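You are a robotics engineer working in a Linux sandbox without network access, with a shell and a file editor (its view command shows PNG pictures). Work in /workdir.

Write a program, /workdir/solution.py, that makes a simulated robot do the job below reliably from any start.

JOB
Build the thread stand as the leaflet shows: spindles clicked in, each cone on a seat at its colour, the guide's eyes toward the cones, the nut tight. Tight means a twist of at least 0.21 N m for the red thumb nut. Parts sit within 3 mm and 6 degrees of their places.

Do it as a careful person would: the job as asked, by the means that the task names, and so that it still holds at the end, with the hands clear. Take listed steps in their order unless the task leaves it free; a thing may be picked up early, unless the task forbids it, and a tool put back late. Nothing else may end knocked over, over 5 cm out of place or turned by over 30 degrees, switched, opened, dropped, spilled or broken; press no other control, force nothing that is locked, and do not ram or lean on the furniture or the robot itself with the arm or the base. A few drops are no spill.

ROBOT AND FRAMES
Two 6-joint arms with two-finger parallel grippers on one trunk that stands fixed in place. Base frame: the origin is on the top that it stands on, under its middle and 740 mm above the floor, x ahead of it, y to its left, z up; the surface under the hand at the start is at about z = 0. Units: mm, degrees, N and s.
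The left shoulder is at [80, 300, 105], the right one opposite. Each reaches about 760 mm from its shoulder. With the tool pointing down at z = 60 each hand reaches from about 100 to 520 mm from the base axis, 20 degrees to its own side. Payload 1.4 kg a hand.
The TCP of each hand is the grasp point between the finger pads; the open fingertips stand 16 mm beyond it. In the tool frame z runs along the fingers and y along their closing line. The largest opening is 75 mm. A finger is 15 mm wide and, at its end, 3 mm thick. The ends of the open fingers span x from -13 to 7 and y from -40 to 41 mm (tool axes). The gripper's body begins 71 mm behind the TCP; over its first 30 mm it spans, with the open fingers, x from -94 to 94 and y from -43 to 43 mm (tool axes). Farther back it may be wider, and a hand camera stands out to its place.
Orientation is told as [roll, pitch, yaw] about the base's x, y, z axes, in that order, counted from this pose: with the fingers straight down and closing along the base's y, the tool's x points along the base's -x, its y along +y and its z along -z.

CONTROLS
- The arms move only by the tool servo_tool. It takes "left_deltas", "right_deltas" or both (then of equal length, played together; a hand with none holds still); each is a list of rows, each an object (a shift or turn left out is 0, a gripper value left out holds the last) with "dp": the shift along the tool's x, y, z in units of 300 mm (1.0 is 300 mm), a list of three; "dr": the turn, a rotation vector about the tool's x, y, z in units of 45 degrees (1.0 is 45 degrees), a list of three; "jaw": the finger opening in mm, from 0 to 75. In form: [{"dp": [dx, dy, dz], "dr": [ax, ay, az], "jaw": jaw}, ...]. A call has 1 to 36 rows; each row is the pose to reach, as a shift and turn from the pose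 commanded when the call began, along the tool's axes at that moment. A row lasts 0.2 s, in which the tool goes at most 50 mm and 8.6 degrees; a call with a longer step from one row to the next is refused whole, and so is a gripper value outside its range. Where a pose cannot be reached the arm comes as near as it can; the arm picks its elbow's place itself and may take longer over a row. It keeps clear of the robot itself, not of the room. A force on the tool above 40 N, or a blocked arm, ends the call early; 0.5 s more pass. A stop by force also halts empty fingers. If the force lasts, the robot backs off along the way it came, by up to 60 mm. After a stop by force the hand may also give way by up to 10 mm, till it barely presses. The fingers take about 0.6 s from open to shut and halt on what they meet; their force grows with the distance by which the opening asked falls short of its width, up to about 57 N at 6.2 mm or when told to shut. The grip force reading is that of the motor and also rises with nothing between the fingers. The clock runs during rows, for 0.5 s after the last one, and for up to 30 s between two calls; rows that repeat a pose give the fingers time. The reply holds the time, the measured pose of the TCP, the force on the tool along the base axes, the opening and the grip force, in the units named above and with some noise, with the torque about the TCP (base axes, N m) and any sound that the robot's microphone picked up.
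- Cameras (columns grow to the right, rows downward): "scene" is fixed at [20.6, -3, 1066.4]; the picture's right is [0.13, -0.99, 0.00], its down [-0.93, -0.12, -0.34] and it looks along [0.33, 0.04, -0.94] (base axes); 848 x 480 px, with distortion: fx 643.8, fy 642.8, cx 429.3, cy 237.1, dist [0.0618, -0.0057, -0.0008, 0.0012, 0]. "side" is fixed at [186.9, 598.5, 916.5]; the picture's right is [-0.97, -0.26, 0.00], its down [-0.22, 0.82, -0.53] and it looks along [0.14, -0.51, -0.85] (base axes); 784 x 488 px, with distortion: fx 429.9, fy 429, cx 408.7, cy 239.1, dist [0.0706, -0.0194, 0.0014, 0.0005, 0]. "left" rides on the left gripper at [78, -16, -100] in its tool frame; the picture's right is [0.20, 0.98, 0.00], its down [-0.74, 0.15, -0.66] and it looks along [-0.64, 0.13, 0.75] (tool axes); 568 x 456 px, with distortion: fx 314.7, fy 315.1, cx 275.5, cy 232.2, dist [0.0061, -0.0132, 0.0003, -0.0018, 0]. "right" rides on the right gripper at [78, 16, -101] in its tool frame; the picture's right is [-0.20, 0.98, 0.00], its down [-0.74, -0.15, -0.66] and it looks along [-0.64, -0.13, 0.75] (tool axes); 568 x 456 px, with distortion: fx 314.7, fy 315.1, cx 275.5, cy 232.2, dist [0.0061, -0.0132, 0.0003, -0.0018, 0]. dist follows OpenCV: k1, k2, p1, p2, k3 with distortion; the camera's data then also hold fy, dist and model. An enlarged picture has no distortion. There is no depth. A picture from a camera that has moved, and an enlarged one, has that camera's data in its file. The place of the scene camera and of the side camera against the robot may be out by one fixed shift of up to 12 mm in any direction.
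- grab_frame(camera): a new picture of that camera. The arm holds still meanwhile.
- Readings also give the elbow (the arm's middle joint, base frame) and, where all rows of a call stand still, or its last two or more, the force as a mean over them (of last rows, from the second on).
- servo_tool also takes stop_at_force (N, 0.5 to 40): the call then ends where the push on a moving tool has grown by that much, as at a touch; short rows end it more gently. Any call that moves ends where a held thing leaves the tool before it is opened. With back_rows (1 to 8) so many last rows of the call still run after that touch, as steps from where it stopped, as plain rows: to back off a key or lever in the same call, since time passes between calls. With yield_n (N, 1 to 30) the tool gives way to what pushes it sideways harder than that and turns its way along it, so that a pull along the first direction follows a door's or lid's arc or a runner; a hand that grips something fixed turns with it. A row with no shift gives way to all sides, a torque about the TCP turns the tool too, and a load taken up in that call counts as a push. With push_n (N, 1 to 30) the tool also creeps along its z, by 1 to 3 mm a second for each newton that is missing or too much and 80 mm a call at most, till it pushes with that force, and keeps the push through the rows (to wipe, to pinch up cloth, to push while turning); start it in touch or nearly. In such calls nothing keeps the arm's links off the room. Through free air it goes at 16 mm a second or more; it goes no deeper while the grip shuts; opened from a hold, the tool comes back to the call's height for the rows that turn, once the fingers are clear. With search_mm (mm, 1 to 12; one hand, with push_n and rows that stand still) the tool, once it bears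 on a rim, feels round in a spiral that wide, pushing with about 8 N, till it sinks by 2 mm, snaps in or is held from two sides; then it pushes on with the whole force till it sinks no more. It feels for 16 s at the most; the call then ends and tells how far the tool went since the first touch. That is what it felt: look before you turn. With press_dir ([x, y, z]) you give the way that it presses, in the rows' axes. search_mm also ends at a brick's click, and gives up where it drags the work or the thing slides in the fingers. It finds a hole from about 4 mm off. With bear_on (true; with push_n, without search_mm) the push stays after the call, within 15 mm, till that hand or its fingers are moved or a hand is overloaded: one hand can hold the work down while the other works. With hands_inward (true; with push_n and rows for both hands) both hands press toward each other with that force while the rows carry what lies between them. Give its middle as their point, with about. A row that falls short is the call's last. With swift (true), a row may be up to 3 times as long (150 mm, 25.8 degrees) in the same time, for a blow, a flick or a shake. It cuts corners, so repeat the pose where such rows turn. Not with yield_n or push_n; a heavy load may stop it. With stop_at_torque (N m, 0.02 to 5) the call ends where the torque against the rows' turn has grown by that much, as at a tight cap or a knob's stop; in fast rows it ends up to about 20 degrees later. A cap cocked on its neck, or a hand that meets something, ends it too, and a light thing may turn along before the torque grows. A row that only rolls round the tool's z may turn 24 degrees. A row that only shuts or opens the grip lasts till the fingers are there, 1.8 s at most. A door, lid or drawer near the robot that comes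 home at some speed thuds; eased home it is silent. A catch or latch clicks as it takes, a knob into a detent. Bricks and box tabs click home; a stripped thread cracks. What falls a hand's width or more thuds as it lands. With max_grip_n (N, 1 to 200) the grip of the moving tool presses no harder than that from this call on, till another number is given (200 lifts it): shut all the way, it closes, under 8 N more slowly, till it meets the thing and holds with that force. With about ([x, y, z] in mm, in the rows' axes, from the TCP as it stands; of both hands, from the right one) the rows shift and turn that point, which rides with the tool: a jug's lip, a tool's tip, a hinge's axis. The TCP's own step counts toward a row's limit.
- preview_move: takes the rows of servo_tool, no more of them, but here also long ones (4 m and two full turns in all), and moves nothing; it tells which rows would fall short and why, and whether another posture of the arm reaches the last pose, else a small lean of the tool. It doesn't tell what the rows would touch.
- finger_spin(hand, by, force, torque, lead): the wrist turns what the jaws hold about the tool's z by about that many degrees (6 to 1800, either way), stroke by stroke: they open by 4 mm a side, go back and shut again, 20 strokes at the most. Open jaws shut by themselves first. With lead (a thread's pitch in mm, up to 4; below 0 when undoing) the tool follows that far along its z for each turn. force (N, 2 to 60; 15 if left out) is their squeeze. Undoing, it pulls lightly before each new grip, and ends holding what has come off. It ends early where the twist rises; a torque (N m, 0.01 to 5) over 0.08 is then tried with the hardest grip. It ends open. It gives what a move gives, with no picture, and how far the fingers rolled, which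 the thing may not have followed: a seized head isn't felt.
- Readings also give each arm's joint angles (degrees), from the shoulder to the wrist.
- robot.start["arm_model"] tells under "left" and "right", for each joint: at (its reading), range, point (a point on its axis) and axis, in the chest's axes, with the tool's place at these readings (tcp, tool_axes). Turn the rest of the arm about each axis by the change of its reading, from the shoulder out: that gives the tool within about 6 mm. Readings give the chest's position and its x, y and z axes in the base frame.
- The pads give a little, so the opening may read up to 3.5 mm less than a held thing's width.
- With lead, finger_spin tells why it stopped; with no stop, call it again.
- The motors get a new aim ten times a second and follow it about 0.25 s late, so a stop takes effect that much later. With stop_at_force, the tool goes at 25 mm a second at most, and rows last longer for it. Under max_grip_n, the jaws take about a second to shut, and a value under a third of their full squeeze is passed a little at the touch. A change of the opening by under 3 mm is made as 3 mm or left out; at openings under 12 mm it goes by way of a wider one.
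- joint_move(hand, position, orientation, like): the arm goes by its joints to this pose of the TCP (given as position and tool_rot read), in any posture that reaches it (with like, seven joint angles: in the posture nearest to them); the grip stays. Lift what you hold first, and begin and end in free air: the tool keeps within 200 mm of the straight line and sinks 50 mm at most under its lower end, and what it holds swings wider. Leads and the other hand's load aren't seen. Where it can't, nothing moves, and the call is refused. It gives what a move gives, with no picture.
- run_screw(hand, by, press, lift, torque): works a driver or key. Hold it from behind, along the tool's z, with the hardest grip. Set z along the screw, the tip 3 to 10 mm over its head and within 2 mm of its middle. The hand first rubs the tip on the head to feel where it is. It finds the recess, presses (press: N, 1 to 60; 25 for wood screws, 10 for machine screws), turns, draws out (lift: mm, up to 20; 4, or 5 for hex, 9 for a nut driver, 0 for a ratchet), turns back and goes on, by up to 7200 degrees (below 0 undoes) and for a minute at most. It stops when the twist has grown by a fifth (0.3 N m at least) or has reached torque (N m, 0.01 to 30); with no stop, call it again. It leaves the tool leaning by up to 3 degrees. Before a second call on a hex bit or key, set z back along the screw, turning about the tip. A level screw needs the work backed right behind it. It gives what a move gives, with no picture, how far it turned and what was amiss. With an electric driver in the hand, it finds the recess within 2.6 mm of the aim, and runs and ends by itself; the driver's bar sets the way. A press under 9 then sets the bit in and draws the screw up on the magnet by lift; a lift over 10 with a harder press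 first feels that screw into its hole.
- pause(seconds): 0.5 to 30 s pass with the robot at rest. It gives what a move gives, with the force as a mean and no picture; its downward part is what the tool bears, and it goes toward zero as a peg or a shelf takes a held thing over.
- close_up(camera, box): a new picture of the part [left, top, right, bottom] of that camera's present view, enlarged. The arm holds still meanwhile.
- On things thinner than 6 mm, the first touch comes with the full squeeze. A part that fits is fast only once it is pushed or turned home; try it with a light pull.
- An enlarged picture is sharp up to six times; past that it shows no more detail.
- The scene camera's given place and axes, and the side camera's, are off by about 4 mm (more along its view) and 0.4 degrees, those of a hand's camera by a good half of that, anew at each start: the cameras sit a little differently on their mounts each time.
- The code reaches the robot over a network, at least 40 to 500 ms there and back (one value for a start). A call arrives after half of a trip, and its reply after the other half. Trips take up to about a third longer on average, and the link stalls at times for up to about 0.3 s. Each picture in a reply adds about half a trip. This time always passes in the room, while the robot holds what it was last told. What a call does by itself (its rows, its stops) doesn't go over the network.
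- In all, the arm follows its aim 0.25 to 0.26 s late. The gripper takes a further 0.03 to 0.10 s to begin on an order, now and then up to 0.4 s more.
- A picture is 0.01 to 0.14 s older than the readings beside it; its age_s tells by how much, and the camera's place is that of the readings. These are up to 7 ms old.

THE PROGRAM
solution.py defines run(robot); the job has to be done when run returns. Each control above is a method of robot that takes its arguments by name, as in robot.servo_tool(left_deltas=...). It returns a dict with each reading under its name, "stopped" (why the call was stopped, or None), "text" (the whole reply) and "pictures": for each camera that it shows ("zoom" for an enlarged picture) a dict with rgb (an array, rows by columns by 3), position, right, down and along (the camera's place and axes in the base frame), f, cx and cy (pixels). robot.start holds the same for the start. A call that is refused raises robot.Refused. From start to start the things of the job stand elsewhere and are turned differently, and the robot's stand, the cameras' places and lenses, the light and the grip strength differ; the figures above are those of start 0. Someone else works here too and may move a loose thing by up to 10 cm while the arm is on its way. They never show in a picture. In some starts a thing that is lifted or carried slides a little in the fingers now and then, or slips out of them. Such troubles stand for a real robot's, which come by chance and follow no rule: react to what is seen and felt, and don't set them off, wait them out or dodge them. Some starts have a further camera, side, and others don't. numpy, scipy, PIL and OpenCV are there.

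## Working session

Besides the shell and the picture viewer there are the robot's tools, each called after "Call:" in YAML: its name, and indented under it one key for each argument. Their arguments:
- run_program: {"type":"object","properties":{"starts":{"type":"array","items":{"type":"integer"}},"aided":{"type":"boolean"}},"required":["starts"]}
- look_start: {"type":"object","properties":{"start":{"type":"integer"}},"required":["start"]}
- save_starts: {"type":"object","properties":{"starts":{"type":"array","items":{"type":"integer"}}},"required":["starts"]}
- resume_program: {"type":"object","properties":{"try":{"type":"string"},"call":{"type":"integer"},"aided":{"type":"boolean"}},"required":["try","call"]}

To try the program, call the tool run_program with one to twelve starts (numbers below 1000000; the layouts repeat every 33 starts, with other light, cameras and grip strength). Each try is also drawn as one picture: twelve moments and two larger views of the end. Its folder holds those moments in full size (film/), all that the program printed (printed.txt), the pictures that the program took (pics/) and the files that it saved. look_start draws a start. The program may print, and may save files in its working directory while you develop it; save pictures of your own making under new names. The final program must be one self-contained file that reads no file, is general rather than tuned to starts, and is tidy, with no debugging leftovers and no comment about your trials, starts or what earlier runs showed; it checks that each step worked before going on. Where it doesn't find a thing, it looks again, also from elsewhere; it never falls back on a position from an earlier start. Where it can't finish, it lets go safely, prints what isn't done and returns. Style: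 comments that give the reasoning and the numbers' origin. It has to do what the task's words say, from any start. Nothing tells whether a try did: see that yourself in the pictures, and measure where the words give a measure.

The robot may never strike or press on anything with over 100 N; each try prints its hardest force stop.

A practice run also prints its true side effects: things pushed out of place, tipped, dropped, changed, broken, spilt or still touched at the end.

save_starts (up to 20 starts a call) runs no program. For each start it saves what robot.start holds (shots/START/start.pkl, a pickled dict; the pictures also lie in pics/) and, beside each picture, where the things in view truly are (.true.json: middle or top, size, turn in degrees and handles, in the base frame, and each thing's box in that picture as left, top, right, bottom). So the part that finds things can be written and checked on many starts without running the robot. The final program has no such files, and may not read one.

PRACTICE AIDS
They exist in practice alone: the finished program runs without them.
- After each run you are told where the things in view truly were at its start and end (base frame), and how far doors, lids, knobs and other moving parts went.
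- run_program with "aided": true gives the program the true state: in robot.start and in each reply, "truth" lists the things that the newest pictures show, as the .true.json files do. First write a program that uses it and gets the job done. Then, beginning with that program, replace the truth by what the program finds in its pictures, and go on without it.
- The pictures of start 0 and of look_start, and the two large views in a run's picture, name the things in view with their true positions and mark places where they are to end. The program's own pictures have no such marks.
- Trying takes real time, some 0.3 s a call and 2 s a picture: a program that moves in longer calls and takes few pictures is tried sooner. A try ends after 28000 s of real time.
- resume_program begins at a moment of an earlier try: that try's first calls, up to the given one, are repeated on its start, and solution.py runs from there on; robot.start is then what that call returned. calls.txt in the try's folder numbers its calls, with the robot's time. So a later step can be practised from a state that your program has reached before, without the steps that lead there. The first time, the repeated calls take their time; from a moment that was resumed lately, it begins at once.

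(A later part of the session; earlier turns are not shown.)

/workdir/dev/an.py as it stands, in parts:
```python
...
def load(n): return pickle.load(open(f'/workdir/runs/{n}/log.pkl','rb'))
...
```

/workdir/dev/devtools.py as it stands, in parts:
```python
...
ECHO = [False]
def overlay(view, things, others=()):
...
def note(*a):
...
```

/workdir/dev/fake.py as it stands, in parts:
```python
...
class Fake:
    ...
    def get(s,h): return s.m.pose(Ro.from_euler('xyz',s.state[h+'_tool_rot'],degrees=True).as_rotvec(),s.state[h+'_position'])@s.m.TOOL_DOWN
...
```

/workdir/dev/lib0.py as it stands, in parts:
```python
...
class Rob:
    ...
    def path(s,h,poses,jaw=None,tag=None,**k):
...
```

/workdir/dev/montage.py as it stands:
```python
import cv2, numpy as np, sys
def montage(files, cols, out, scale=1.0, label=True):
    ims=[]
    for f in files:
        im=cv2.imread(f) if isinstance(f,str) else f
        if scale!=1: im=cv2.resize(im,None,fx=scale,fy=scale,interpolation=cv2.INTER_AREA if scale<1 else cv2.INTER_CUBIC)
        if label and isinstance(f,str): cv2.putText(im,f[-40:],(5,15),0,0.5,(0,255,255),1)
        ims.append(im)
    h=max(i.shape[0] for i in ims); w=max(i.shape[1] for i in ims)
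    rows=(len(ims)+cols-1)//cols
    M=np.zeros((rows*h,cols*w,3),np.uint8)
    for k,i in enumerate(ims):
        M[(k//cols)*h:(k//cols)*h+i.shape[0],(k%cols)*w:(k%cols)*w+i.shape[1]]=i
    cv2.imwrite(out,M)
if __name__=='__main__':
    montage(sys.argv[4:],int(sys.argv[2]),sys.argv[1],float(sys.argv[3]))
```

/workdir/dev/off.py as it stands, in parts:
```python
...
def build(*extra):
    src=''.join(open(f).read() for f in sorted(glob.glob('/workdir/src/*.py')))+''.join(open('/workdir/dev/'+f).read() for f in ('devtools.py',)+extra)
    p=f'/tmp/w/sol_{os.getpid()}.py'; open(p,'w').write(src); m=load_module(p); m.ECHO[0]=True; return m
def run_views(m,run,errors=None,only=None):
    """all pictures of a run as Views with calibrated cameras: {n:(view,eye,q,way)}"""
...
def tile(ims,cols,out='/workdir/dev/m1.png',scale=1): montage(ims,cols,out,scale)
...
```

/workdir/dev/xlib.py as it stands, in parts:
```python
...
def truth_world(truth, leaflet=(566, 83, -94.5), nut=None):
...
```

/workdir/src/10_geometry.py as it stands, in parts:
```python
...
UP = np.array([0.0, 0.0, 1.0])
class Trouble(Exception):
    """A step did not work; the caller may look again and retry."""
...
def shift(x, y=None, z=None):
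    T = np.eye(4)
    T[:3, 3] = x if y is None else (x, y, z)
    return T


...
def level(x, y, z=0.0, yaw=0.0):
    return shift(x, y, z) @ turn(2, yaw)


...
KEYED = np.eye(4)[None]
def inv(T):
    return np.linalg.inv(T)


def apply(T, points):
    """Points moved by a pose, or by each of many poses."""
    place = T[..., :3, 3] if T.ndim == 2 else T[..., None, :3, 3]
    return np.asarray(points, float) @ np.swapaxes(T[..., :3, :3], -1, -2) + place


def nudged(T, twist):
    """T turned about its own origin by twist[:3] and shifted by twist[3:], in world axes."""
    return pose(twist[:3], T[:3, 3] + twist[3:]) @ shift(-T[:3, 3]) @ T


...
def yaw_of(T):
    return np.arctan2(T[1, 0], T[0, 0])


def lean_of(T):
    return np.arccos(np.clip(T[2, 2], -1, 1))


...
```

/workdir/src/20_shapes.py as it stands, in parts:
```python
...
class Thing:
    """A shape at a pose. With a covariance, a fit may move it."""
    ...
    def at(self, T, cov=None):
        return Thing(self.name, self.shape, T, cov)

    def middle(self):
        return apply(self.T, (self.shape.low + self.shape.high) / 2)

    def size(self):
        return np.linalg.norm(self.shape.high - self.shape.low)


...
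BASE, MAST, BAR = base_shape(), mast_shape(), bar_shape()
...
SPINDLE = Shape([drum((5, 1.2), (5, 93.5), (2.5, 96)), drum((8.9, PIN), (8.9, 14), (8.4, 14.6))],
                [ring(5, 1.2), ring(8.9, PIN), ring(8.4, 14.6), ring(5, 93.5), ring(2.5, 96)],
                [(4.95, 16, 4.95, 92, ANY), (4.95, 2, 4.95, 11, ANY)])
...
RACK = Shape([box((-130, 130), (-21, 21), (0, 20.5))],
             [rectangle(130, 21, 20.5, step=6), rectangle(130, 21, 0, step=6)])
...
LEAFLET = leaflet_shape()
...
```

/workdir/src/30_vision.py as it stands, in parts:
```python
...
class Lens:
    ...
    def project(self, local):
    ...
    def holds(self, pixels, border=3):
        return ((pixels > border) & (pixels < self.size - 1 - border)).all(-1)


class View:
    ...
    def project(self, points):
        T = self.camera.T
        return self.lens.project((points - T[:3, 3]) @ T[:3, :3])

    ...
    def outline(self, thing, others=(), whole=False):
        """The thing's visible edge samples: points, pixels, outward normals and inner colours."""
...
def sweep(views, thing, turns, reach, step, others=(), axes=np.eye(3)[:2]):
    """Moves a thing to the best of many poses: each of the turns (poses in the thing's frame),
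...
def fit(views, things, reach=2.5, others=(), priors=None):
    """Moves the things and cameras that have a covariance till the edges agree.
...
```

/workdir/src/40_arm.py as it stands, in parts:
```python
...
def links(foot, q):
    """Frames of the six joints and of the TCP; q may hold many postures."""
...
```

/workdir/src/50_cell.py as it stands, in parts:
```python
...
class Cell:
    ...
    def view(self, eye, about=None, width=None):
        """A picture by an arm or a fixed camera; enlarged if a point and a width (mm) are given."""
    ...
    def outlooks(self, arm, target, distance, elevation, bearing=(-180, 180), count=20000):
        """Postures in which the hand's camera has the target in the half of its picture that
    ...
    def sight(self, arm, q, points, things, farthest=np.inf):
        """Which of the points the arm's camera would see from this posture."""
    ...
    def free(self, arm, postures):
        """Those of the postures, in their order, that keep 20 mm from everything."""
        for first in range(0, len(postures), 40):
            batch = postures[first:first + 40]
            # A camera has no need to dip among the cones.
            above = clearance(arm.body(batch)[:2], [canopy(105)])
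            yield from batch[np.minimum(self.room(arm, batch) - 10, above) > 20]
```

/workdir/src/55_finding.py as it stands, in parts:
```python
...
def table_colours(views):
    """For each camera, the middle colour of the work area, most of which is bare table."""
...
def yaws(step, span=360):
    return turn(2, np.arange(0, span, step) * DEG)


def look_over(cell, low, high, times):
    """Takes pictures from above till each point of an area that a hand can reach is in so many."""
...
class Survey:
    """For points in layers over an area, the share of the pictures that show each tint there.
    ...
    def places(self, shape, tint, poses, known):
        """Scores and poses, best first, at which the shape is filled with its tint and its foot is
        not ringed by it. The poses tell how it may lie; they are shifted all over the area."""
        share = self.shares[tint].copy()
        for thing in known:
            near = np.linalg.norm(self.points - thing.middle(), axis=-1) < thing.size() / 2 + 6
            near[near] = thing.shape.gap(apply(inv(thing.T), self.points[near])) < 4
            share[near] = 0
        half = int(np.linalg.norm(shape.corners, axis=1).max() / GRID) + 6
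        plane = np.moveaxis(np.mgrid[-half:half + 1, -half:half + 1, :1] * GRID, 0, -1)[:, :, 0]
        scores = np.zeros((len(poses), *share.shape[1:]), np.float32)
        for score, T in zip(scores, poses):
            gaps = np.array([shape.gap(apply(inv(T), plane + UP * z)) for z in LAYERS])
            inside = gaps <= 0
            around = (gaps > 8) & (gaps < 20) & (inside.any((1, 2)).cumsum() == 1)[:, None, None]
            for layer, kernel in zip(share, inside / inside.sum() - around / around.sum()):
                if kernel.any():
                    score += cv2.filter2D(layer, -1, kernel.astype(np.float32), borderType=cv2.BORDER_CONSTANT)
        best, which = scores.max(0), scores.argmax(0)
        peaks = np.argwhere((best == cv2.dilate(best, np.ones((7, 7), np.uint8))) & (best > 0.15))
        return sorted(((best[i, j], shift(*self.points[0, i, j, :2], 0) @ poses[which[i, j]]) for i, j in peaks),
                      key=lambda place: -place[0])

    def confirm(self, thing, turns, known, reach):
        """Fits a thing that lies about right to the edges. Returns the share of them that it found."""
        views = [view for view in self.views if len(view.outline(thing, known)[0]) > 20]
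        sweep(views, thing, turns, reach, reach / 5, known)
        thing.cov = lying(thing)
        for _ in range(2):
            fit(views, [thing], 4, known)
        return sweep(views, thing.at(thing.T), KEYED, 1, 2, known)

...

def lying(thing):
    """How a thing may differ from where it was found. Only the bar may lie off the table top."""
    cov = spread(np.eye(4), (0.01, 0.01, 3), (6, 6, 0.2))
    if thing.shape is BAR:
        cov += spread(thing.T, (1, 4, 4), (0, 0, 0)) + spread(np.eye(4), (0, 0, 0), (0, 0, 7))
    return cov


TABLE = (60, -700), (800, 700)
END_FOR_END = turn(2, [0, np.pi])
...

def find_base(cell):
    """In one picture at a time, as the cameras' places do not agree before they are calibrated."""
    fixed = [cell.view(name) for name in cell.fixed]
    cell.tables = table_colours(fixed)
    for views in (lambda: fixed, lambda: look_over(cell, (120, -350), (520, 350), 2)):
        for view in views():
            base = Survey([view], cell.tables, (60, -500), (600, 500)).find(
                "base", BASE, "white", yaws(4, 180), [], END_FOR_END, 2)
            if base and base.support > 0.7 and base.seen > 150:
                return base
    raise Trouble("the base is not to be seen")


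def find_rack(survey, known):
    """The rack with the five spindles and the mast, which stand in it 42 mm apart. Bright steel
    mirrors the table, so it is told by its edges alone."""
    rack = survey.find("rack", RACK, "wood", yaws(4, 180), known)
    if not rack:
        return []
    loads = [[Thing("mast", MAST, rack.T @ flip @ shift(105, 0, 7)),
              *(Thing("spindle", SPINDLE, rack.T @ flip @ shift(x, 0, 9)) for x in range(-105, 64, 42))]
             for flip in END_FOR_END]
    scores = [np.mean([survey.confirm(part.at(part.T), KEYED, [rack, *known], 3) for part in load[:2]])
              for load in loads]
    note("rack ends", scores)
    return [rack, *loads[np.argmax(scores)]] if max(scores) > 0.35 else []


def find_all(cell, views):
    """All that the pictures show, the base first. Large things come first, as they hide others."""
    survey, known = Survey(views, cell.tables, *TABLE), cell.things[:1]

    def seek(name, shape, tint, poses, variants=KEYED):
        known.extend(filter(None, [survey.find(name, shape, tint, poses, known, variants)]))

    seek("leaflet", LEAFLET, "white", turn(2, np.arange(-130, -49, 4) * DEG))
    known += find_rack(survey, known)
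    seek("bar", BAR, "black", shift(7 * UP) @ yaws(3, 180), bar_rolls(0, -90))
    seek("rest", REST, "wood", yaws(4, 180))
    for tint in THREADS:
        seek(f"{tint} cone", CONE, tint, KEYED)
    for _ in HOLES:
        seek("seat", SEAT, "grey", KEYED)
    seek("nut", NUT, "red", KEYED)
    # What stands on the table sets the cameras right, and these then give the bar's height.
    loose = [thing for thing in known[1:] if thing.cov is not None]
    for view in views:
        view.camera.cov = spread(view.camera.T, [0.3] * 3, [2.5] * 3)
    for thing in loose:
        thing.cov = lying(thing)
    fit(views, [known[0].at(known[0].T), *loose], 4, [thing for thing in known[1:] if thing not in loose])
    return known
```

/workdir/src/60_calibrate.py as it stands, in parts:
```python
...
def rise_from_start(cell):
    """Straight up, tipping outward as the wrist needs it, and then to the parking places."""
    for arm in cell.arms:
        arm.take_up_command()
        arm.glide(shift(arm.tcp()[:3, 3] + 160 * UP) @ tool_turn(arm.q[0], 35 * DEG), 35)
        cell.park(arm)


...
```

```bash
cd /workdir; cut -c1-190 runs/023_start22/notes.txt | grep -v '^ ' | head -20; for s in 16 29; do grep -E "candidate <(leaflet|rest|bar)|rack ends|sighting" runs/023_start$s/notes.txt | cut -c1-170; done
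```

```text
[8] candidate <base [ 235.7 -225.1    0.1] lean 0.0 yaw 71.9 sup 1.00/338> 0.72 0.85
[8] candidate <base [ 232.8 -226.8   -0. ] lean 0.0 yaw -106.5 sup 0.22/72> 0.72 0.45
[8] PLAN base <base [ 235.7 -225.1    0.1] lean 0.0 yaw 71.9 sup 1.00/338>
[11] base sighting left <base [ 238.9 -217.2  -13.6] lean 3.8 yaw 72.8 sup 1.00/315> rot[1.49 3.46 0.88] mm[  3.14   7.86 -13.76]
[11] model left [-38.03  20.77  58.09  76.91  43.2  -57.5 ] 0.22
[14] base sighting left <base [ 243.  -230.2    6.2] lean 0.7 yaw 72.1 sup 1.00/315> rot[-0.74  0.13  0.42] mm[ 0.4  -4.76  6.02]
[14] model left [-64.82 -20.92 111.97  32.79   5.61 106.18] 0.29
[16] base sighting left <base [ 241.6 -227.     2.6] lean 0.2 yaw 71.3 sup 0.99/324> rot[-0.19  0.01 -0.26] mm[-0.23 -1.28  2.43]
[16] model left [-54.05   9.77  66.19  79.8   19.47  34.48] 0.34
[18] base sighting left <base [ 242.8 -227.5   -1.2] lean 0.3 yaw 72.0 sup 1.00/349> rot[-0.05 -0.32  0.29] mm[ 1.16  2.43 -1.29]
[18] model left [-71.24  17.5   56.41  75.31  -6.81 105.68] 1.30
[20] Traceback (most recent call last):
<run_path>.Trouble: the right camera does not show the base clearly

[10] base sighting left <base [ 350.5 -122.4    6.1] lean 2.3 yaw 97.5 sup 0.99/309> rot[-2.23 -0.32 -1.4 ] mm[  2.17 -23.59   6.11]
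[13] base sighting left <base [ 353.4 -104.8   -1.6] lean 0.5 yaw 99.4 sup 0.99/316> rot[ 0.25 -0.45  0.48] mm[ 2.68  0.33 -1.67]
[15] base sighting left <base [ 351.2 -107.1   -0.8] lean 0.5 yaw 99.3 sup 0.99/348> rot[-0.1   0.46  0.18] mm[-0.33 -0.24 -0.82]
[18] base sighting left <base [ 351.6 -108.     0. ] lean 0.2 yaw 99.1 sup 0.99/317> rot[-0.08  0.17  0.01] mm[-0.36 -1.9  -0.03]
[21] base sighting right <base [ 339.6 -109.3  -15. ] lean 3.2 yaw 99.9 sup 1.00/235> rot[-0.87  3.1   0.88] mm[-11.74  -4.04 -15.03]
[25] base sighting right <base [ 365.2 -130.1   -9.3] lean 2.2 yaw 98.2 sup 1.00/312> rot[-2.21  0.19 -1.17] mm[ 11.57 -24.97  -9.36]
[27] base sighting right <base [359.1 -97.8   5.6] lean 1.0 yaw 99.7 sup 1.00/269> rot[ 0.78 -0.64  0.41] mm[3.99 7.45 5.56]
[30] base sighting right <base [ 360.2 -100.9    3. ] lean 0.4 yaw 99.1 sup 1.00/264> rot[-0.13 -0.34 -0.26] mm[3.04 2.31 2.92]
[63] candidate <leaflet [607.1 -35.7   0. ] lean 0.0 yaw -89.4 sup 0.27/73> 0.50 0.68
[63] candidate <leaflet [607.8 -10.7   0. ] lean 0.0 yaw -89.7 sup 0.19/50> 0.42 0.43
[63] candidate <leaflet [611.6  87.2   0.1] lean 0.0 yaw -94.7 sup 0.40/120> 0.37 0.36
[63] candidate <leaflet [ 608.9 -146.8    0. ] lean 0.0 yaw -89.3 sup 0.24/66> 0.37 0.39
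[63] rack ends [np.float64(0.23538916054066827), np.float64(0.5511498156365693)]
[63] candidate <bar [489.6 193.9  12.3] lean 0.9 yaw 92.4 sup 0.59/1096> 0.84 0.66
[63] candidate <bar [489.  193.6  13.3] lean 0.8 yaw -87.5 sup 0.34/657> 0.84 0.49
[63] candidate <bar [510.4 195.2  12.1] lean 90.9 yaw 96.1 sup 0.26/474> 0.84 0.44
[63] candidate <bar [498.7 191.8  15.7] lean 89.5 yaw -87.6 sup 0.32/362> 0.84 0.48
[63] candidate <rest [516.  666.1  -0. ] lean 0.0 yaw -4.0 sup 0.05/6> 0.43 0.01
[63] candidate <rest [520.  668.1   0. ] lean 0.0 yaw 1.1 sup 0.05/6> 0.43 0.01
[63] candidate <rest [524.  669.7   0. ] lean 0.0 yaw 0.7 sup 0.07/8> 0.43 0.01
[63] candidate <rest [531.2 670.8   0. ] lean 0.0 yaw 1.2 sup 0.06/7> 0.43 0.01
[10] base sighting left <base [268.9  71.8  -2.5] lean 0.9 yaw 149.1 sup 1.00/320> rot[ 0.8   0.29 -0.43] mm[-3.31 16.88 -2.52]
[14] base sighting left <base [263.9  52.7   0.5] lean 2.2 yaw 149.3 sup 1.00/283> rot[-1.95  1.11  0.11] mm[ -7.27 -10.33   0.47]
[17] base sighting left <base [267.5  62.9   0. ] lean 0.2 yaw 149.3 sup 1.00/288> rot[-0.14 -0.17  0.14] mm[-1.14 -2.5  -0.03]
[20] base sighting left <base [266.5  64.4  -0.6] lean 0.2 yaw 149.2 sup 1.00/310> rot[-0.01  0.21 -0.02] mm[-0.85 -0.26 -0.61]
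[23] base sighting right <base [254.6  66.2  -0.8] lean 4.0 yaw 149.6 sup 1.00/290> rot[-0.19  4.01  0.37] mm[-12.39   2.26  -0.82]
[26] base sighting right <base [282.5  52.4  -1.9] lean 1.2 yaw 149.7 sup 0.99/282> rot[-1.19 -0.19 -0.14] mm[ 12.08 -12.77  -1.98]
[28] base sighting right <base [272.7  68.    0.4] lean 0.2 yaw 150.0 sup 0.98/306> rot[ 0.09 -0.21  0.04] mm[0.02 1.11 0.31]
[31] base sighting right <base [272.5  66.3  -0.9] lean 0.3 yaw 149.9 sup 1.00/313> rot[-0.31  0.06 -0.08] mm[-0.6  -1.18 -0.92]
[68] candidate <leaflet [603.   83.6   0. ] lean 0.0 yaw -93.1 sup 0.22/109> 0.50 0.41
[68] candidate <leaflet [653.3 103.4  -0. ] lean 0.0 yaw -93.5 sup 0.17/76> 0.49 0.35
[68] candidate <leaflet [648.9 143.1   0. ] lean 0.0 yaw -86.3 sup 0.16/77> 0.48 0.22
[68] candidate <leaflet [658.1  61.1  -0. ] lean 0.0 yaw -93.0 sup 0.15/73> 0.46 0.31
[68] rack ends [np.float64(0.3480592346600075), np.float64(0.5605427484809484)]
[68] candidate <bar [505.2 399.6  14.9] lean 0.5 yaw 83.1 sup 0.54/1237> 0.88 0.49
[68] candidate <bar [505.3 399.7  14.7] lean 0.4 yaw -96.9 sup 0.83/1939> 0.88 0.70
[68] candidate <bar [497.4 399.   13.5] lean 89.2 yaw 83.2 sup 0.40/915> 0.88 0.46
[68] candidate <bar [487.8 397.7  12.5] lean 90.5 yaw -93.1 sup 0.25/363> 0.88 0.44
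[68] candidate <rest [497.8 352.7   0.1] lean 0.0 yaw 90.5 sup 0.69/148> 0.50 0.76
[68] candidate <rest [497.6 373.9   0.1] lean 0.0 yaw 90.3 sup 0.69/138> 0.44 0.77
```

```bash
cd /workdir; cat > dev/f2.py <<'E'
import sys,time; sys.path.insert(0,'/workdir/dev')
from off import *
def survey_of(m,run):
    cal=pickle.load(open(f'/workdir/runs/{run}/cal.pkl','rb'))
    c,V=run_views(m,run,only=range(cal['n0']+1,cal.get('n1',999))); c.tables=cal['tables']; c.things=[m.Thing('base',m.BASE,cal['base'])]
    return c,list(V.values())
if __name__=='__main__':
    m=build('xlib.py'); ims=[]
    for run,p in (('023_start29',(603,83.6,0,-93.1)),('023_start16',(607,-35.7,0,-89.4))):
        c,V=survey_of(m,run); t=m.Thing('l',m.LEAFLET,m.level(*p[:3],p[3]*m.DEG))
        V.sort(key=lambda v:-len(v.outline(t)[0])); ims+=[m.overlay(v,[t]) for v in V[:3]]
    tile(ims,3,scale=.9)
E
python3 dev/f2.py
```

```text
(no output)
```

View /workdir/dev/m1.png

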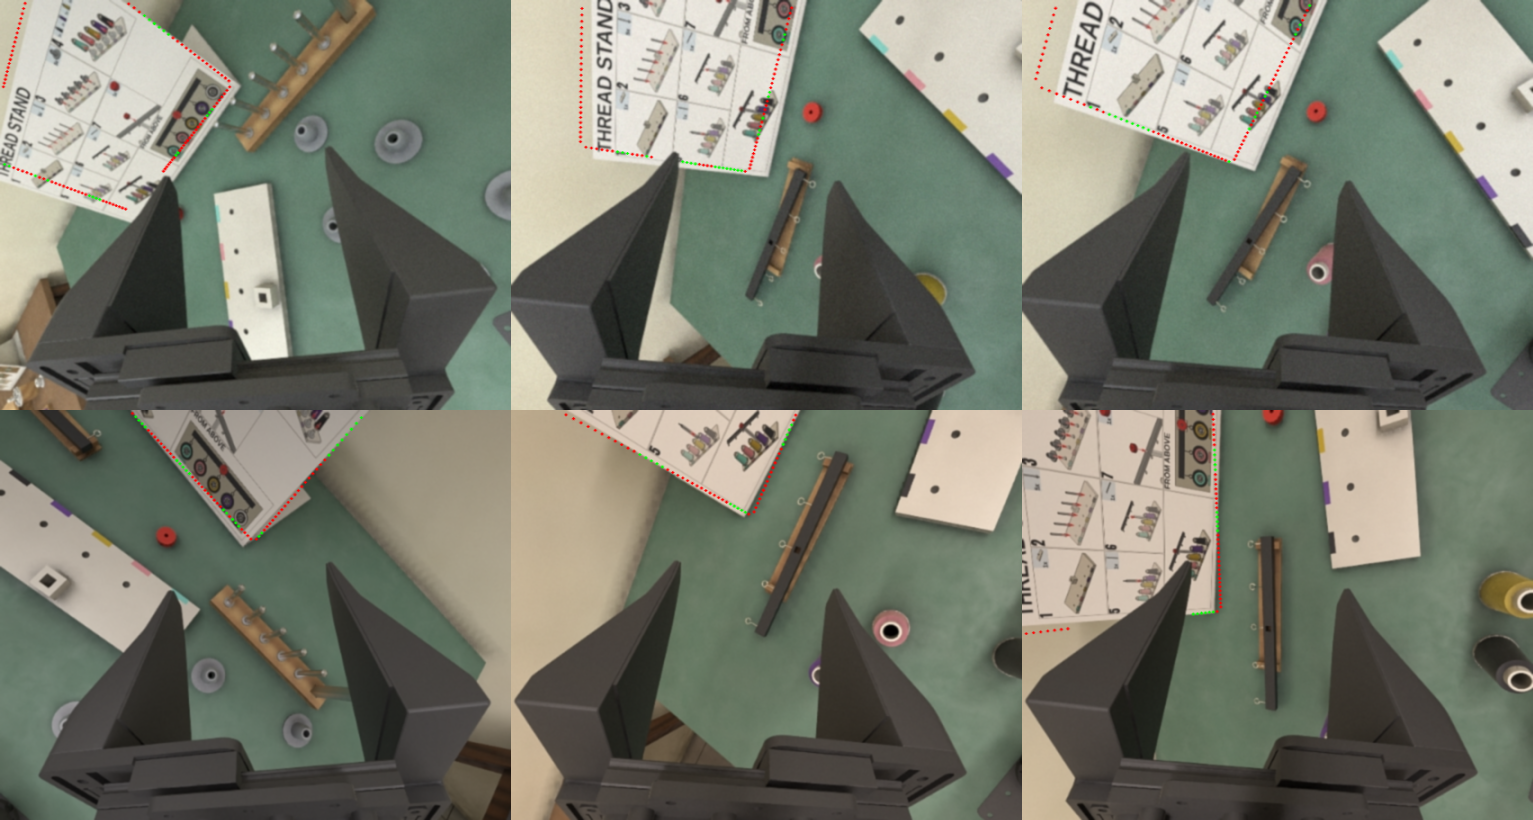

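```bash
cd /workdir; python3 - <<'E'
p='/workdir/src/55_finding.py'; s=open(p).read()
old=s[s.index('    def confirm('):s.index('def lying(')]
new='''    def confirm(self, thing, known, reaches):
        """Fits a thing that lies about right to the edges. Returns the share of them that it found."""
        views = [view for view in self.views if len(view.outline(thing, known)[0]) > 20]
        for reach in reaches:
            angles = np.arange(-3, 4) * 0.5 * reach / thing.size() if thing.size() > 90 else [0]
            turns = inv(thing.T) @ [nudged(thing.T, np.r_[UP * angle, 0, 0, 0]) for angle in angles]
            sweep(views, thing, turns, reach, reach / 5, known)
        thing.cov = lying(thing)
        for _ in range(2):
            fit(views, [thing], 4, known)
        return sweep(views, thing.at(thing.T), KEYED, 1, 2, known)

    def find(self, name, shape, tint, poses, known, variants=KEYED):
        """The best match for a thing, or None. Variants are turns that its colour cannot tell apart."""
        best, merit = None, 0
        for colour, T in self.places(shape, tint, poses, known)[:5]:
            for variant in variants if colour + 1.5 > merit else ():
                thing = Thing(name, shape, T @ variant)
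                # The leaflet's white merges with the wall's, so its colour places it poorly.
                edges = self.confirm(thing, known, (60, 20) if shape is LEAFLET else (8 + thing.size() / 30,))
                note("candidate", [thing], float(colour), float(edges))
                if edges > 0.42 and thing.seen > 20 and colour + 2 * edges > merit:
                    best, merit = thing, colour + 2 * edges
        return best


'''
s=s.replace(old,new)
s=s.replace("survey.confirm(part.at(part.T), KEYED, [rack, *known], 3)","survey.confirm(part.at(part.T), [rack, *known], [3])").replace("END_FOR_END, 2)","END_FOR_END)")
s=s.replace('''        peaks = np.argwhere((best == cv2.dilate(best, np.ones((7, 7), np.uint8))) & (best > 0.15))
''','''        peaks = np.argwhere((best == cv2.dilate(best, np.ones((half // 2 + 1,) * 2, np.uint8))) & (best > 0.15))
''')
s=s.replace("TABLE = (60, -700), (800, 700)","TABLE = (40, -720), (800, 720)")
open(p,'w').write(s)
E
cat > /tmp/w/b.py <<'E'
import sys; sys.path.insert(0,'/workdir/dev')
from off import *
import itertools
m=build('xlib.py'); m.ECHO[0]=False
for n in range(33):
    if n%33==5: continue
    F=Fake(n,m); c=m.Cell(F); m.rise_from_start(c); base=m.truth_world(F.start['truth'])[0]; c.things=[base]; marks=m.apply(base.T,m.BASE.creases[::8,:3]); out=[]
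    for d in ((280,450),(280,560)):
      for arm in c.arms:
        P=c.outlooks(arm,base.middle(),d,(30,88),count=40000); fr=list(c.free(arm,P[:800])); sh=np.array([c.sight(arm,q,marks,[]).mean() for q in fr[:100]])
        out.append((len(P),len(fr),int((sh>.6).sum())))
    print(n,base.T[:2,3],out)
E
python3 /tmp/w/b.py | awk 'NR%3==1 || /^22 /'
cat > dev/f3.py <<'E'
from f2 import *
m=build('xlib.py'); m.ECHO[0]=len(sys.argv)==2
for run in sys.argv[1:]:
    c,V=survey_of(m,run); t=time.time(); K=m.find_all(c,V); n=int(run.split('start')[1])
    truth=m.truth_world(Fake(n,m).start['truth']) if n<40 else []
    print(run,f'{time.time()-t:.0f}s',len(K),'; '.join(f"{k.name} {k.T[:3,3].round(0)} {m.yaw_of(k.T)/m.DEG:.0f} {m.lean_of(k.T)/m.DEG:.1f} {k.support:.2f}" for k in K if k.name in('leaflet','bar','rest','nut')))
    print('    max miss',[(nm,round(max(min([np.linalg.norm(k.T[:2,3]-t.T[:2,3]) for k in K if k.name==t.name]+[99]) for t in truth if nm in t.name),1)) for nm in('cone','seat','mast','bar')] if truth else '')
E
cd dev; python3 f3.py 023_start{16,29,34,27,13}
```

```text
0 [357.   2.] [(3194, 41, 37), (3246, 36, 35), (2073, 53, 52), (2053, 51, 51)]
3 [ 257. -206.] [(2841, 26, 26), (352, 2, 2), (2044, 59, 59), (202, 1, 1)]
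7 [ 370. -150.] [(2876, 28, 28), (2240, 39, 38), (2143, 94, 94), (1424, 34, 31)]
10 [246. 100.] [(985, 26, 25), (3164, 25, 25), (592, 15, 15), (1980, 40, 40)]
13 [270. -78.] [(3249, 31, 30), (1538, 36, 34), (2020, 43, 43), (909, 28, 27)]
16 [ 355. -110.] [(3241, 33, 33), (2420, 46, 46), (2234, 70, 70), (1502, 39, 38)]
19 [338. -84.] [(3341, 32, 32), (2437, 46, 39), (2216, 65, 65), (1474, 44, 43)]
22 [ 247. -226.] [(2713, 25, 25), (195, 0, 0), (1979, 54, 54), (125, 0, 0)]
25 [346.  26.] [(3003, 37, 34), (3305, 32, 32), (1903, 46, 44), (2082, 49, 47)]
28 [ 313. -166.] [(3023, 29, 28), (1239, 28, 22), (2134, 80, 80), (773, 20, 18)]
31 [ 320. -161.] [(3037, 28, 27), (1396, 30, 25), (2155, 79, 79), (860, 28, 25)]
023_start16 27s 22 leaflet [604. -30.   0.] -94 0.0 1.00; bar [492. 193.  14.] 92 0.6 0.95; rest [507. 160.  -0.] 95 0.0 0.48; nut [ 494. -146.    1.] -4 0.0 0.96
    max miss [('cone', np.float64(7.9)), ('seat', np.float64(12.8)), ('mast', np.float64(14.3)), ('bar', np.float64(10.0))]
023_start29 28s 22 leaflet [569.  76.  -0.] -88 0.0 1.00; bar [504. 399.  13.] -97 0.4 0.95; rest [496. 348.   0.] 90 0.0 0.96; nut [501. 150.  -0.] -0 0.0 0.95
    max miss [('cone', np.float64(4.8)), ('seat', np.float64(12.7)), ('mast', np.float64(7.5)), ('bar', np.float64(3.9))]
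023_start34 29s 22 leaflet [567. -89.   0.] -91 0.0 0.98; bar [526. 130.  -0.] -90 0.7 0.96; rest [488. 252.   0.] 90 0.0 0.93; nut [437.  42.   0.] -0 0.0 0.93
    max miss [('cone', np.float64(11.9)), ('seat', np.float64(14.6)), ('mast', np.float64(8.7)), ('bar', np.float64(11.0))]
023_start27 30s 22 leaflet [585. -35.   0.] -89 0.0 0.99; bar [509. 160.  13.] 89 3.8 0.96; rest [488. 251.  -0.] 90 0.0 0.77; nut [443.  29.   0.] 0 0.0 0.89
    max miss [('cone', np.float64(12.3)), ('seat', np.float64(12.5)), ('mast', np.float64(10.3)), ('bar', np.float64(11.0))]
023_start13 34s 22 leaflet [608. -78.  -0.] -89 0.0 0.98; bar [500. 153.  14.] -90 0.0 0.95; rest [499. 147.  -0.] 90 0.0 0.84; nut [ 543. -120.    0.] 0 0.0 0.96
    max miss [('cone', np.float64(2.6)), ('seat', np.float64(7.2)), ('mast', np.float64(6.9)), ('bar', np.float64(3.4))]
```

```bash
cd /workdir; cat > /tmp/w/b.py <<'E'
import sys; sys.path.insert(0,'/workdir/dev')
from off import *
import itertools
m=build('xlib.py'); m.ECHO[0]=False; D=m.DEG
for n in (22,3,10,0):
    F=Fake(n,m); c=m.Cell(F); m.rise_from_start(c); base=m.truth_world(F.start['truth'])[0]; c.things=[base]; marks=m.apply(base.T,m.BASE.creases[::8,:3]); out=[]
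    for arm in c.arms:
        q=np.random.uniform(np.maximum(m.LOW+6*D,np.array([-110,-99,0,-99,-99,-200])*D),np.minimum(m.HIGH-6*D,np.array([110,80,200,99,99,200])*D),(200000,6))
        T=m.links(arm.foot,q)[-1]; C=T@arm.mount
        ok=(T[:,2,3]>235)&(np.minimum(np.linalg.norm(T[:,:2,3]-arm.foot[:2,3],axis=1),np.linalg.norm(C[:,:2,3]-arm.foot[:2,3],axis=1))>150)&(np.linalg.norm(C[:,:3,3]-base.middle(),axis=1)<560)&(C[:,2,2]<-.3)
        q,C=q[ok],C[ok]; L=m.apply(m.inv(C),marks); ins=(c.lenses[arm.name].holds(c.lenses[arm.name].project(L),10)&(L[...,2]>0)).mean(1); q=q[ins>.6]
        fr=np.array(list(c.free(arm,q[:1500]))); sh=np.array([c.sight(arm,x,marks,[]).mean() for x in fr]); g=fr[sh>.55]
        print(n,arm.name,ok.sum(),len(q),len(fr),len(g),(sh>.7).sum(),np.percentile(g,[5,95],axis=0).round(1).tolist() if len(g) else '')
E
python3 /tmp/w/b.py
```

```text
22 left 1513 428 77 51 36 [[-1.3, -0.5, 0.6, 0.5, -0.4, -1.9], [-0.4, 0.6, 1.9, 1.4, 1.3, 1.4]]
22 right 2763 112 35 5 1 [[0.2, -0.9, 1.3, 1.3, -0.3, -1.3], [0.7, -0.1, 1.9, 1.3, 0.2, 1.8]]
3 left 1564 493 112 73 54 [[-1.3, -0.7, 0.7, 0.4, -0.3, -1.9], [-0.4, 0.5, 2.1, 1.4, 1.2, 1.7]]
3 right 2779 154 68 19 6 [[-0.3, -0.9, 1.4, 1.2, -0.7, -1.9], [1.4, -0.1, 2.0, 1.4, 0.6, 1.8]]
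10 left 2613 258 89 29 12 [[-1.3, -1.0, 1.3, 1.0, -0.4, -1.9], [0.5, -0.1, 2.0, 1.4, 1.0, 1.8]]
10 right 2041 436 116 67 37 [[0.1, -0.9, 0.9, 0.7, -1.1, -1.9], [1.3, 0.3, 2.0, 1.4, 0.5, 1.9]]
0 left 2024 430 163 98 63 [[-1.3, -0.9, 0.9, 0.7, -0.5, -1.9], [0.3, 0.3, 2.1, 1.4, 1.2, 1.9]]
0 right 2076 436 164 84 60 [[-0.4, -1.0, 0.9, 0.7, -1.2, -1.9], [1.3, 0.2, 2.1, 1.4, 0.7, 1.9]]
```

```bash
cd /workdir; python3 - <<'E'
p='/workdir/src/55_finding.py'; s=open(p).read()
old=s[s.index('def find_base('):s.index('def find_rack(')]
s=s.replace(old,'')
new='''def first_look(cell):
    """The base, to calibrate on, and the rack, whose mast is the one tall part. They are sought in
    one picture at a time, as the cameras' places do not agree yet."""
    fixed = [cell.view(name) for name in cell.fixed]
    cell.tables = table_colours(fixed)
    base, load = None, []
    for views in (lambda: fixed, lambda: look_over(cell, *WORK_AREA, 2)):
        for view in views():
            survey = Survey([view], cell.tables, *TABLE)
            if not base or base.support < 0.7 or base.seen < 150:
                base = survey.find("base", BASE, "white", yaws(4, 180), [], END_FOR_END)
            load = load or find_rack(survey, [])
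            if load and base and base.support >= 0.7 and base.seen >= 150:
                return base, load[0]
    raise Trouble("the base and the rack are not to be seen")


'''
s=s.replace('def find_all(',new+'def find_all(')
s=s.replace("TABLE = (40, -720), (800, 720)","TABLE, WORK_AREA = ((40, -720), (800, 720)), ((110, -680), (640, 680))")
open(p,'w').write(s)
E
cat > /tmp/w/b.py <<'E'
import sys; sys.path.insert(0,'/workdir/dev')
from off import *
m=build('xlib.py'); m.ECHO[0]=False
for n in range(40):
    if n%33==5: continue
    F=Fake(n,m); c=m.Cell(F); T=m.truth_world(F.start['truth']); r=[t for t in T if t.name=='rack'][0]
    m.look_over=lambda *a:[]; m.LINES.clear()
    try: b,k=m.first_look(c); print(n,(k.T[:2,3]-r.T[:2,3]).round(),[l.split('ends')[1].replace('np.float64','')[:50] for l in m.LINES if 'ends' in l and 0],end=' | ')
    except m.Trouble: print('\n',n,'NONE',[l[:100] for l in m.LINES if 'rack' in l])
E
python3 /tmp/w/b.py
```

```text
0 [ 6. -3.] [] | 
 1 NONE ['[0] candidate <rack [ 494.4 -306.5   -0. ] lean 0.0 yaw 90.3 sup 0.90/124> 0.52 0.70', '[0] rack ends [np.float64(0.3401839322659559), np.float64(0.2642890082465278)]', '[0] candidate <rack [ 485.9 -273.9   -0. ] lean 0.0 yaw 89.8 sup 0.82/97> 0.48 0.53', '[0] candidate <rack [ 486.2 -219.2   -0. ] lean 0.0 yaw 89.9 sup 0.72/93> 0.43 0.47', '[0] candidate <rack [478.2 324.4  -0. ] lean 0.0 yaw 71.8 sup 0.28/26> 0.16 0.20', '[0] candidate <rack [478.4 256.9   0. ] lean 0.0 yaw 77.6 sup 0.50/29> 0.16 0.40', '[0] candidate <rack [478.5 256.7   0. ] lean 0.0 yaw 77.7 sup 0.47/27> 0.16 0.41', '[0] rack ends [np.float64(0.14983043463333792), np.float64(0.0752388925263376)]']
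2 [9. 2.] [] | 3 [-2.  6.] [] | 4 [4. 5.] [] | 6 [5. 9.] [] | 7 [-5. -2.] [] | 8 [-1. -3.] [] | 9 [8. 5.] [] | 10 [ 4. -4.] [] | 11 [2. 2.] [] | 12 [1. 1.] [] | 13 [18. -2.] [] | 14 [-1.  9.] [] | 15 [ -5. -11.] [] | 16 [-5. 10.] [] | 17 [ 3. -0.] [] | 
 18 NONE ['[0] candidate <rack [ 480.1 -312.8   -0. ] lean 0.0 yaw 89.7 sup 0.97/117> 0.45 0.83', '[0] rack ends [np.float64(0.29779631750924246), np.float64(0.3029356791730567)]', '[0] candidate <rack [ 475.4 -320.2   -0. ] lean 0.0 yaw 89.3 sup 0.91/124> 0.57 0.68', '[0] rack ends [np.float64(0.3307683093093311), np.float64(0.26543086767196655)]']
19 [5. 6.] [] | 20 [6. 3.] [] | 21 [ -3. -14.] [] | 22 [-9. -2.] [] | 23 [ 7. -5.] [] | 24 [  1. -10.] [] | 25 [14. -8.] [] | 26 [-6.  2.] [] | 
 27 NONE ['[0] candidate <rack [492.7 238.3  -0. ] lean 0.0 yaw 90.0 sup 0.42/63> 0.55 0.66', '[0] candidate <rack [ 479.1 -309.7   -0.1] lean 0.0 yaw 89.7 sup 0.81/122> 0.48 0.63', '[0] rack ends [np.float64(0.1617953242253392), np.float64(0.19909883445111393)]', '[0] candidate <rack [ 476.5 -314.4   -0. ] lean 0.0 yaw 89.6 sup 0.80/98> 0.50 0.71', '[0] candidate <rack [ 476.7 -277.2   -0. ] lean 0.0 yaw 89.7 sup 0.70/88> 0.49 0.56', '[0] rack ends [np.float64(0.09410182030304619), np.float64(0.2537466287612915)]']
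28 [ 9. -6.] [] | 
 29 NONE ['[0] candidate <rack [ 487.  -224.3   -0. ] lean 0.0 yaw 89.8 sup 0.97/99> 0.42 0.87', '[0] rack ends [np.float64(0.27032538255055744), np.float64(0.34128863598551284)]', '[0] candidate <rack [ 494.8 -207.2   -0. ] lean 0.0 yaw 90.0 sup 0.78/87> 0.45 0.57', '[0] candidate <rack [502.3 351.1   0. ] lean 0.0 yaw 85.8 sup 0.46/69> 0.38 0.58', '[0] candidate <rack [502.3 351.2   0. ] lean 0.0 yaw 85.8 sup 0.46/69> 0.38 0.59', '[0] candidate <rack [ 305.5 -633.4    0. ] lean 0.0 yaw 93.9 sup 0.16/24> 0.21 0.09', '[0] candidate <rack [ 306.2 -682.5   -0. ] lean 0.0 yaw 93.8 sup 0.30/45> 0.21 0.14', '[0] rack ends [np.float64(0.07792722099069235), np.float64(0.20144671778525075)]']
30 [ 9. -6.] [] | 31 [  9. -11.] [] | 32 [ 5. -6.] [] | 33 [-3. -1.] [] | 
 34 NONE ['[0] candidate <rack [ 514.  -313.3   -0. ] lean 0.0 yaw 90.1 sup 0.91/72> 0.42 0.69', '[0] rack ends [np.float64(0.05922157377810092), np.float64(0.3292505296610169)]', '[0] candidate <rack [505.9 247.6   0. ] lean 0.0 yaw 90.1 sup 0.77/115> 0.71 0.67', '[0] candidate <rack [ 487.2 -301.7   -0. ] lean 0.0 yaw 90.1 sup 0.76/114> 0.63 0.71', '[0] rack ends [np.float64(0.21509480915300375), np.float64(0.21714895529378403)]']
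35 [5. 2.] [] | 36 [-1.  2.] [] | 37 [-2. -4.] [] | 39 [-10.  -2.] [] | 
```

```bash
cd /workdir; python3 - <<'E'
p='/workdir/src/55_finding.py'; s=open(p).read()
old=s[s.index('def find_rack('):s.index('def first_look(')]
new='''def find_rack(survey, known):
    """The rack with the five spindles and the mast, which stand in it 42 mm apart. They tell it
    from the bar's wooden rest. Bright steel mirrors the table, so only its edges show."""
    known, best, merit = list(known), [], 0.3
    for _ in range(2):
        rack = survey.find("rack", RACK, "wood", yaws(4, 180), known)
        if not rack:
            break
        known.append(rack)
        for T in rack.T @ END_FOR_END:
            load = [Thing("mast", MAST, T @ shift(105, 0, 7)),
                    *(Thing("spindle", SPINDLE, T @ shift(x, 0, 9)) for x in range(-105, 64, 42))]
            scores = [sweep(survey.views, part.at(part.T), KEYED, 3, 1.5, known) for part in load]
            note("rack ends", np.array(scores))
            if np.average(scores, weights=(3, 3, 1, 1, 1, 1)) > merit:
                best, merit = [rack, *load], np.average(scores, weights=(3, 3, 1, 1, 1, 1))
    return best


'''
s=s.replace(old,new); open(p,'w').write(s)
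E
cat > /tmp/w/b.py <<'E'
import sys; sys.path.insert(0,'/workdir/dev')
from f2 import *
m=build('xlib.py'); m.ECHO[0]=False
for n in (1,18,27,29,34,0,3,7):
    F=Fake(n,m); c=m.Cell(F); T=m.truth_world(F.start['truth']); r=[t for t in T if t.name=='rack'][0]
    m.look_over=lambda *a:[]; m.LINES.clear()
    try: b,k=m.first_look(c); print(n,(k.T[:2,3]-r.T[:2,3]).round())
    except m.Trouble: print(n,'NONE')
    print('   ',[l[14:] for l in m.LINES if 'ends' in l])
for run in ('16','29','34','27'):
    c,V=survey_of(m,'023_start'+run); m.LINES.clear(); m.find_rack(m.Survey(V,c.tables,*m.TABLE),c.things); print(run,[l[14:] for l in m.LINES if 'ends' in l])
E
python3 /tmp/w/b.py
```

```text
1 [9. 3.]
    ['[0.16 0.54 0.   0.48 0.52 0.51]', '[0.34 0.52 0.49 0.52 0.48 0.  ]', 'rot[9.34 0.   0.  ] mm[0.39 0.12 0.  ]', '[0.   0.18 0.52 0.12 0.41 0.  ]']
18 [-10. -10.]
    ['[0.56 0.   0.   0.   0.56 0.54]', '[0.03 0.56 0.55 0.57 0.   0.  ]', 'rot[ 4.02  7.9  12.66] mm[0.09 0.08 0.28]', 'rot[ 5.53  8.23 17.5 ] mm[0.09 0.08 0.23]', '[0.14 0.52 0.62 0.47 0.46 0.53]', '[0.53 0.52 0.53 0.46 0.48 0.62]', 'rot[6.67 0.   0.  ] mm[0.1  0.1  0.07]', 'rot[0.   9.65 3.81] mm[0.1  0.11 0.  ]']
27 [-6.  0.]
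    ['rot[ 5.45 10.87 13.49] mm[0.33 0.22 0.33]', 'rot[ 5.96 17.2  19.26] mm[0.23 0.32 0.23]', '[0.43 0.26 0.67 0.57 0.57 0.55]', '[0.54 0.53 0.55 0.57 0.57 0.67]']
29 [  2. -14.]
    ['[0.55 0.   0.   0.   0.51 0.53]', '[0.17 0.48 0.53 0.51 0.   0.  ]', 'rot[7.79 0.   0.  ] mm[0.   0.   0.28]', 'rot[ 9.02 14.34 15.99] mm[0. 0. 0.]']
34 [29. -3.]
    ['rot[ 6.8   0.   20.63] mm[0.37 0.38 0.33]', '[0.   0.6  0.33 0.38 0.37 0.36]', 'rot[12.25  0.    0.  ] mm[0.33 0.   0.18]', 'rot[ 0.   14.12 10.85] mm[0.   0.33 0.  ]']
0 [ 6. -3.]
    ['[0.07 0.31 0.5  0.55 0.52 0.53]', '[0.56 0.49 0.53 0.51 0.55 0.51]', 'rot[ 0.   13.15  6.06] mm[0.17 0.12 0.3 ]', 'rot[ 8.08  0.   17.45] mm[0.11 0.17 0.11]']
3 [-2.  6.]
    ['rot[ 7.16 20.4  26.55] mm[0.47 0.33 0.45]', '[0.53 0.47 0.45 0.33 0.47 0.48]', 'rot[ 5.55 16.82  4.65] mm[0.11 0.1  0.1 ]', 'rot[ 7.99 14.    6.2 ] mm[0.09 0.11 0.08]']
7 [-5. -2.]
    ['rot[24.36 24.97 27.43] mm[0.53 0.46 0.48]', '[0.55 0.45 0.49 0.47 0.54 0.48]', 'rot[13.73 13.85  4.89] mm[0.09 0.22 0.14]', 'rot[10.67 21.04  8.42] mm[0.23 0.1  0.1 ]']
16 ['[0.12 0.36 0.53 0.54 0.54 0.51]', '[0.56 0.49 0.5  0.54 0.55 0.53]']
29 ['[0.31 0.36 0.52 0.53 0.52 0.53]', '[0.52 0.57 0.54 0.52 0.53 0.53]', 'rot[3.41 7.7  4.96] mm[0.09 0.13 0.09]', 'rot[10.49  9.27  5.46] mm[0.12 0.09 0.08]']
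34 ['[0.28 0.35 0.51 0.54 0.52 0.5 ]', '[0.48 0.58 0.5  0.52 0.54 0.51]', 'rot[ 3.1  11.37  7.18] mm[0.11 0.09 0.06]', 'rot[10.73  8.31  3.59] mm[0.08 0.11 0.12]']
27 ['rot[18.18 18.82 27.8 ] mm[0.49 0.52 0.57]', '[0.5  0.58 0.56 0.52 0.48 0.48]', 'rot[ 5.94 11.55  8.91] mm[0.16 0.14 0.13]', 'rot[ 9.39 10.22  7.44] mm[0.15 0.17 0.17]']
```

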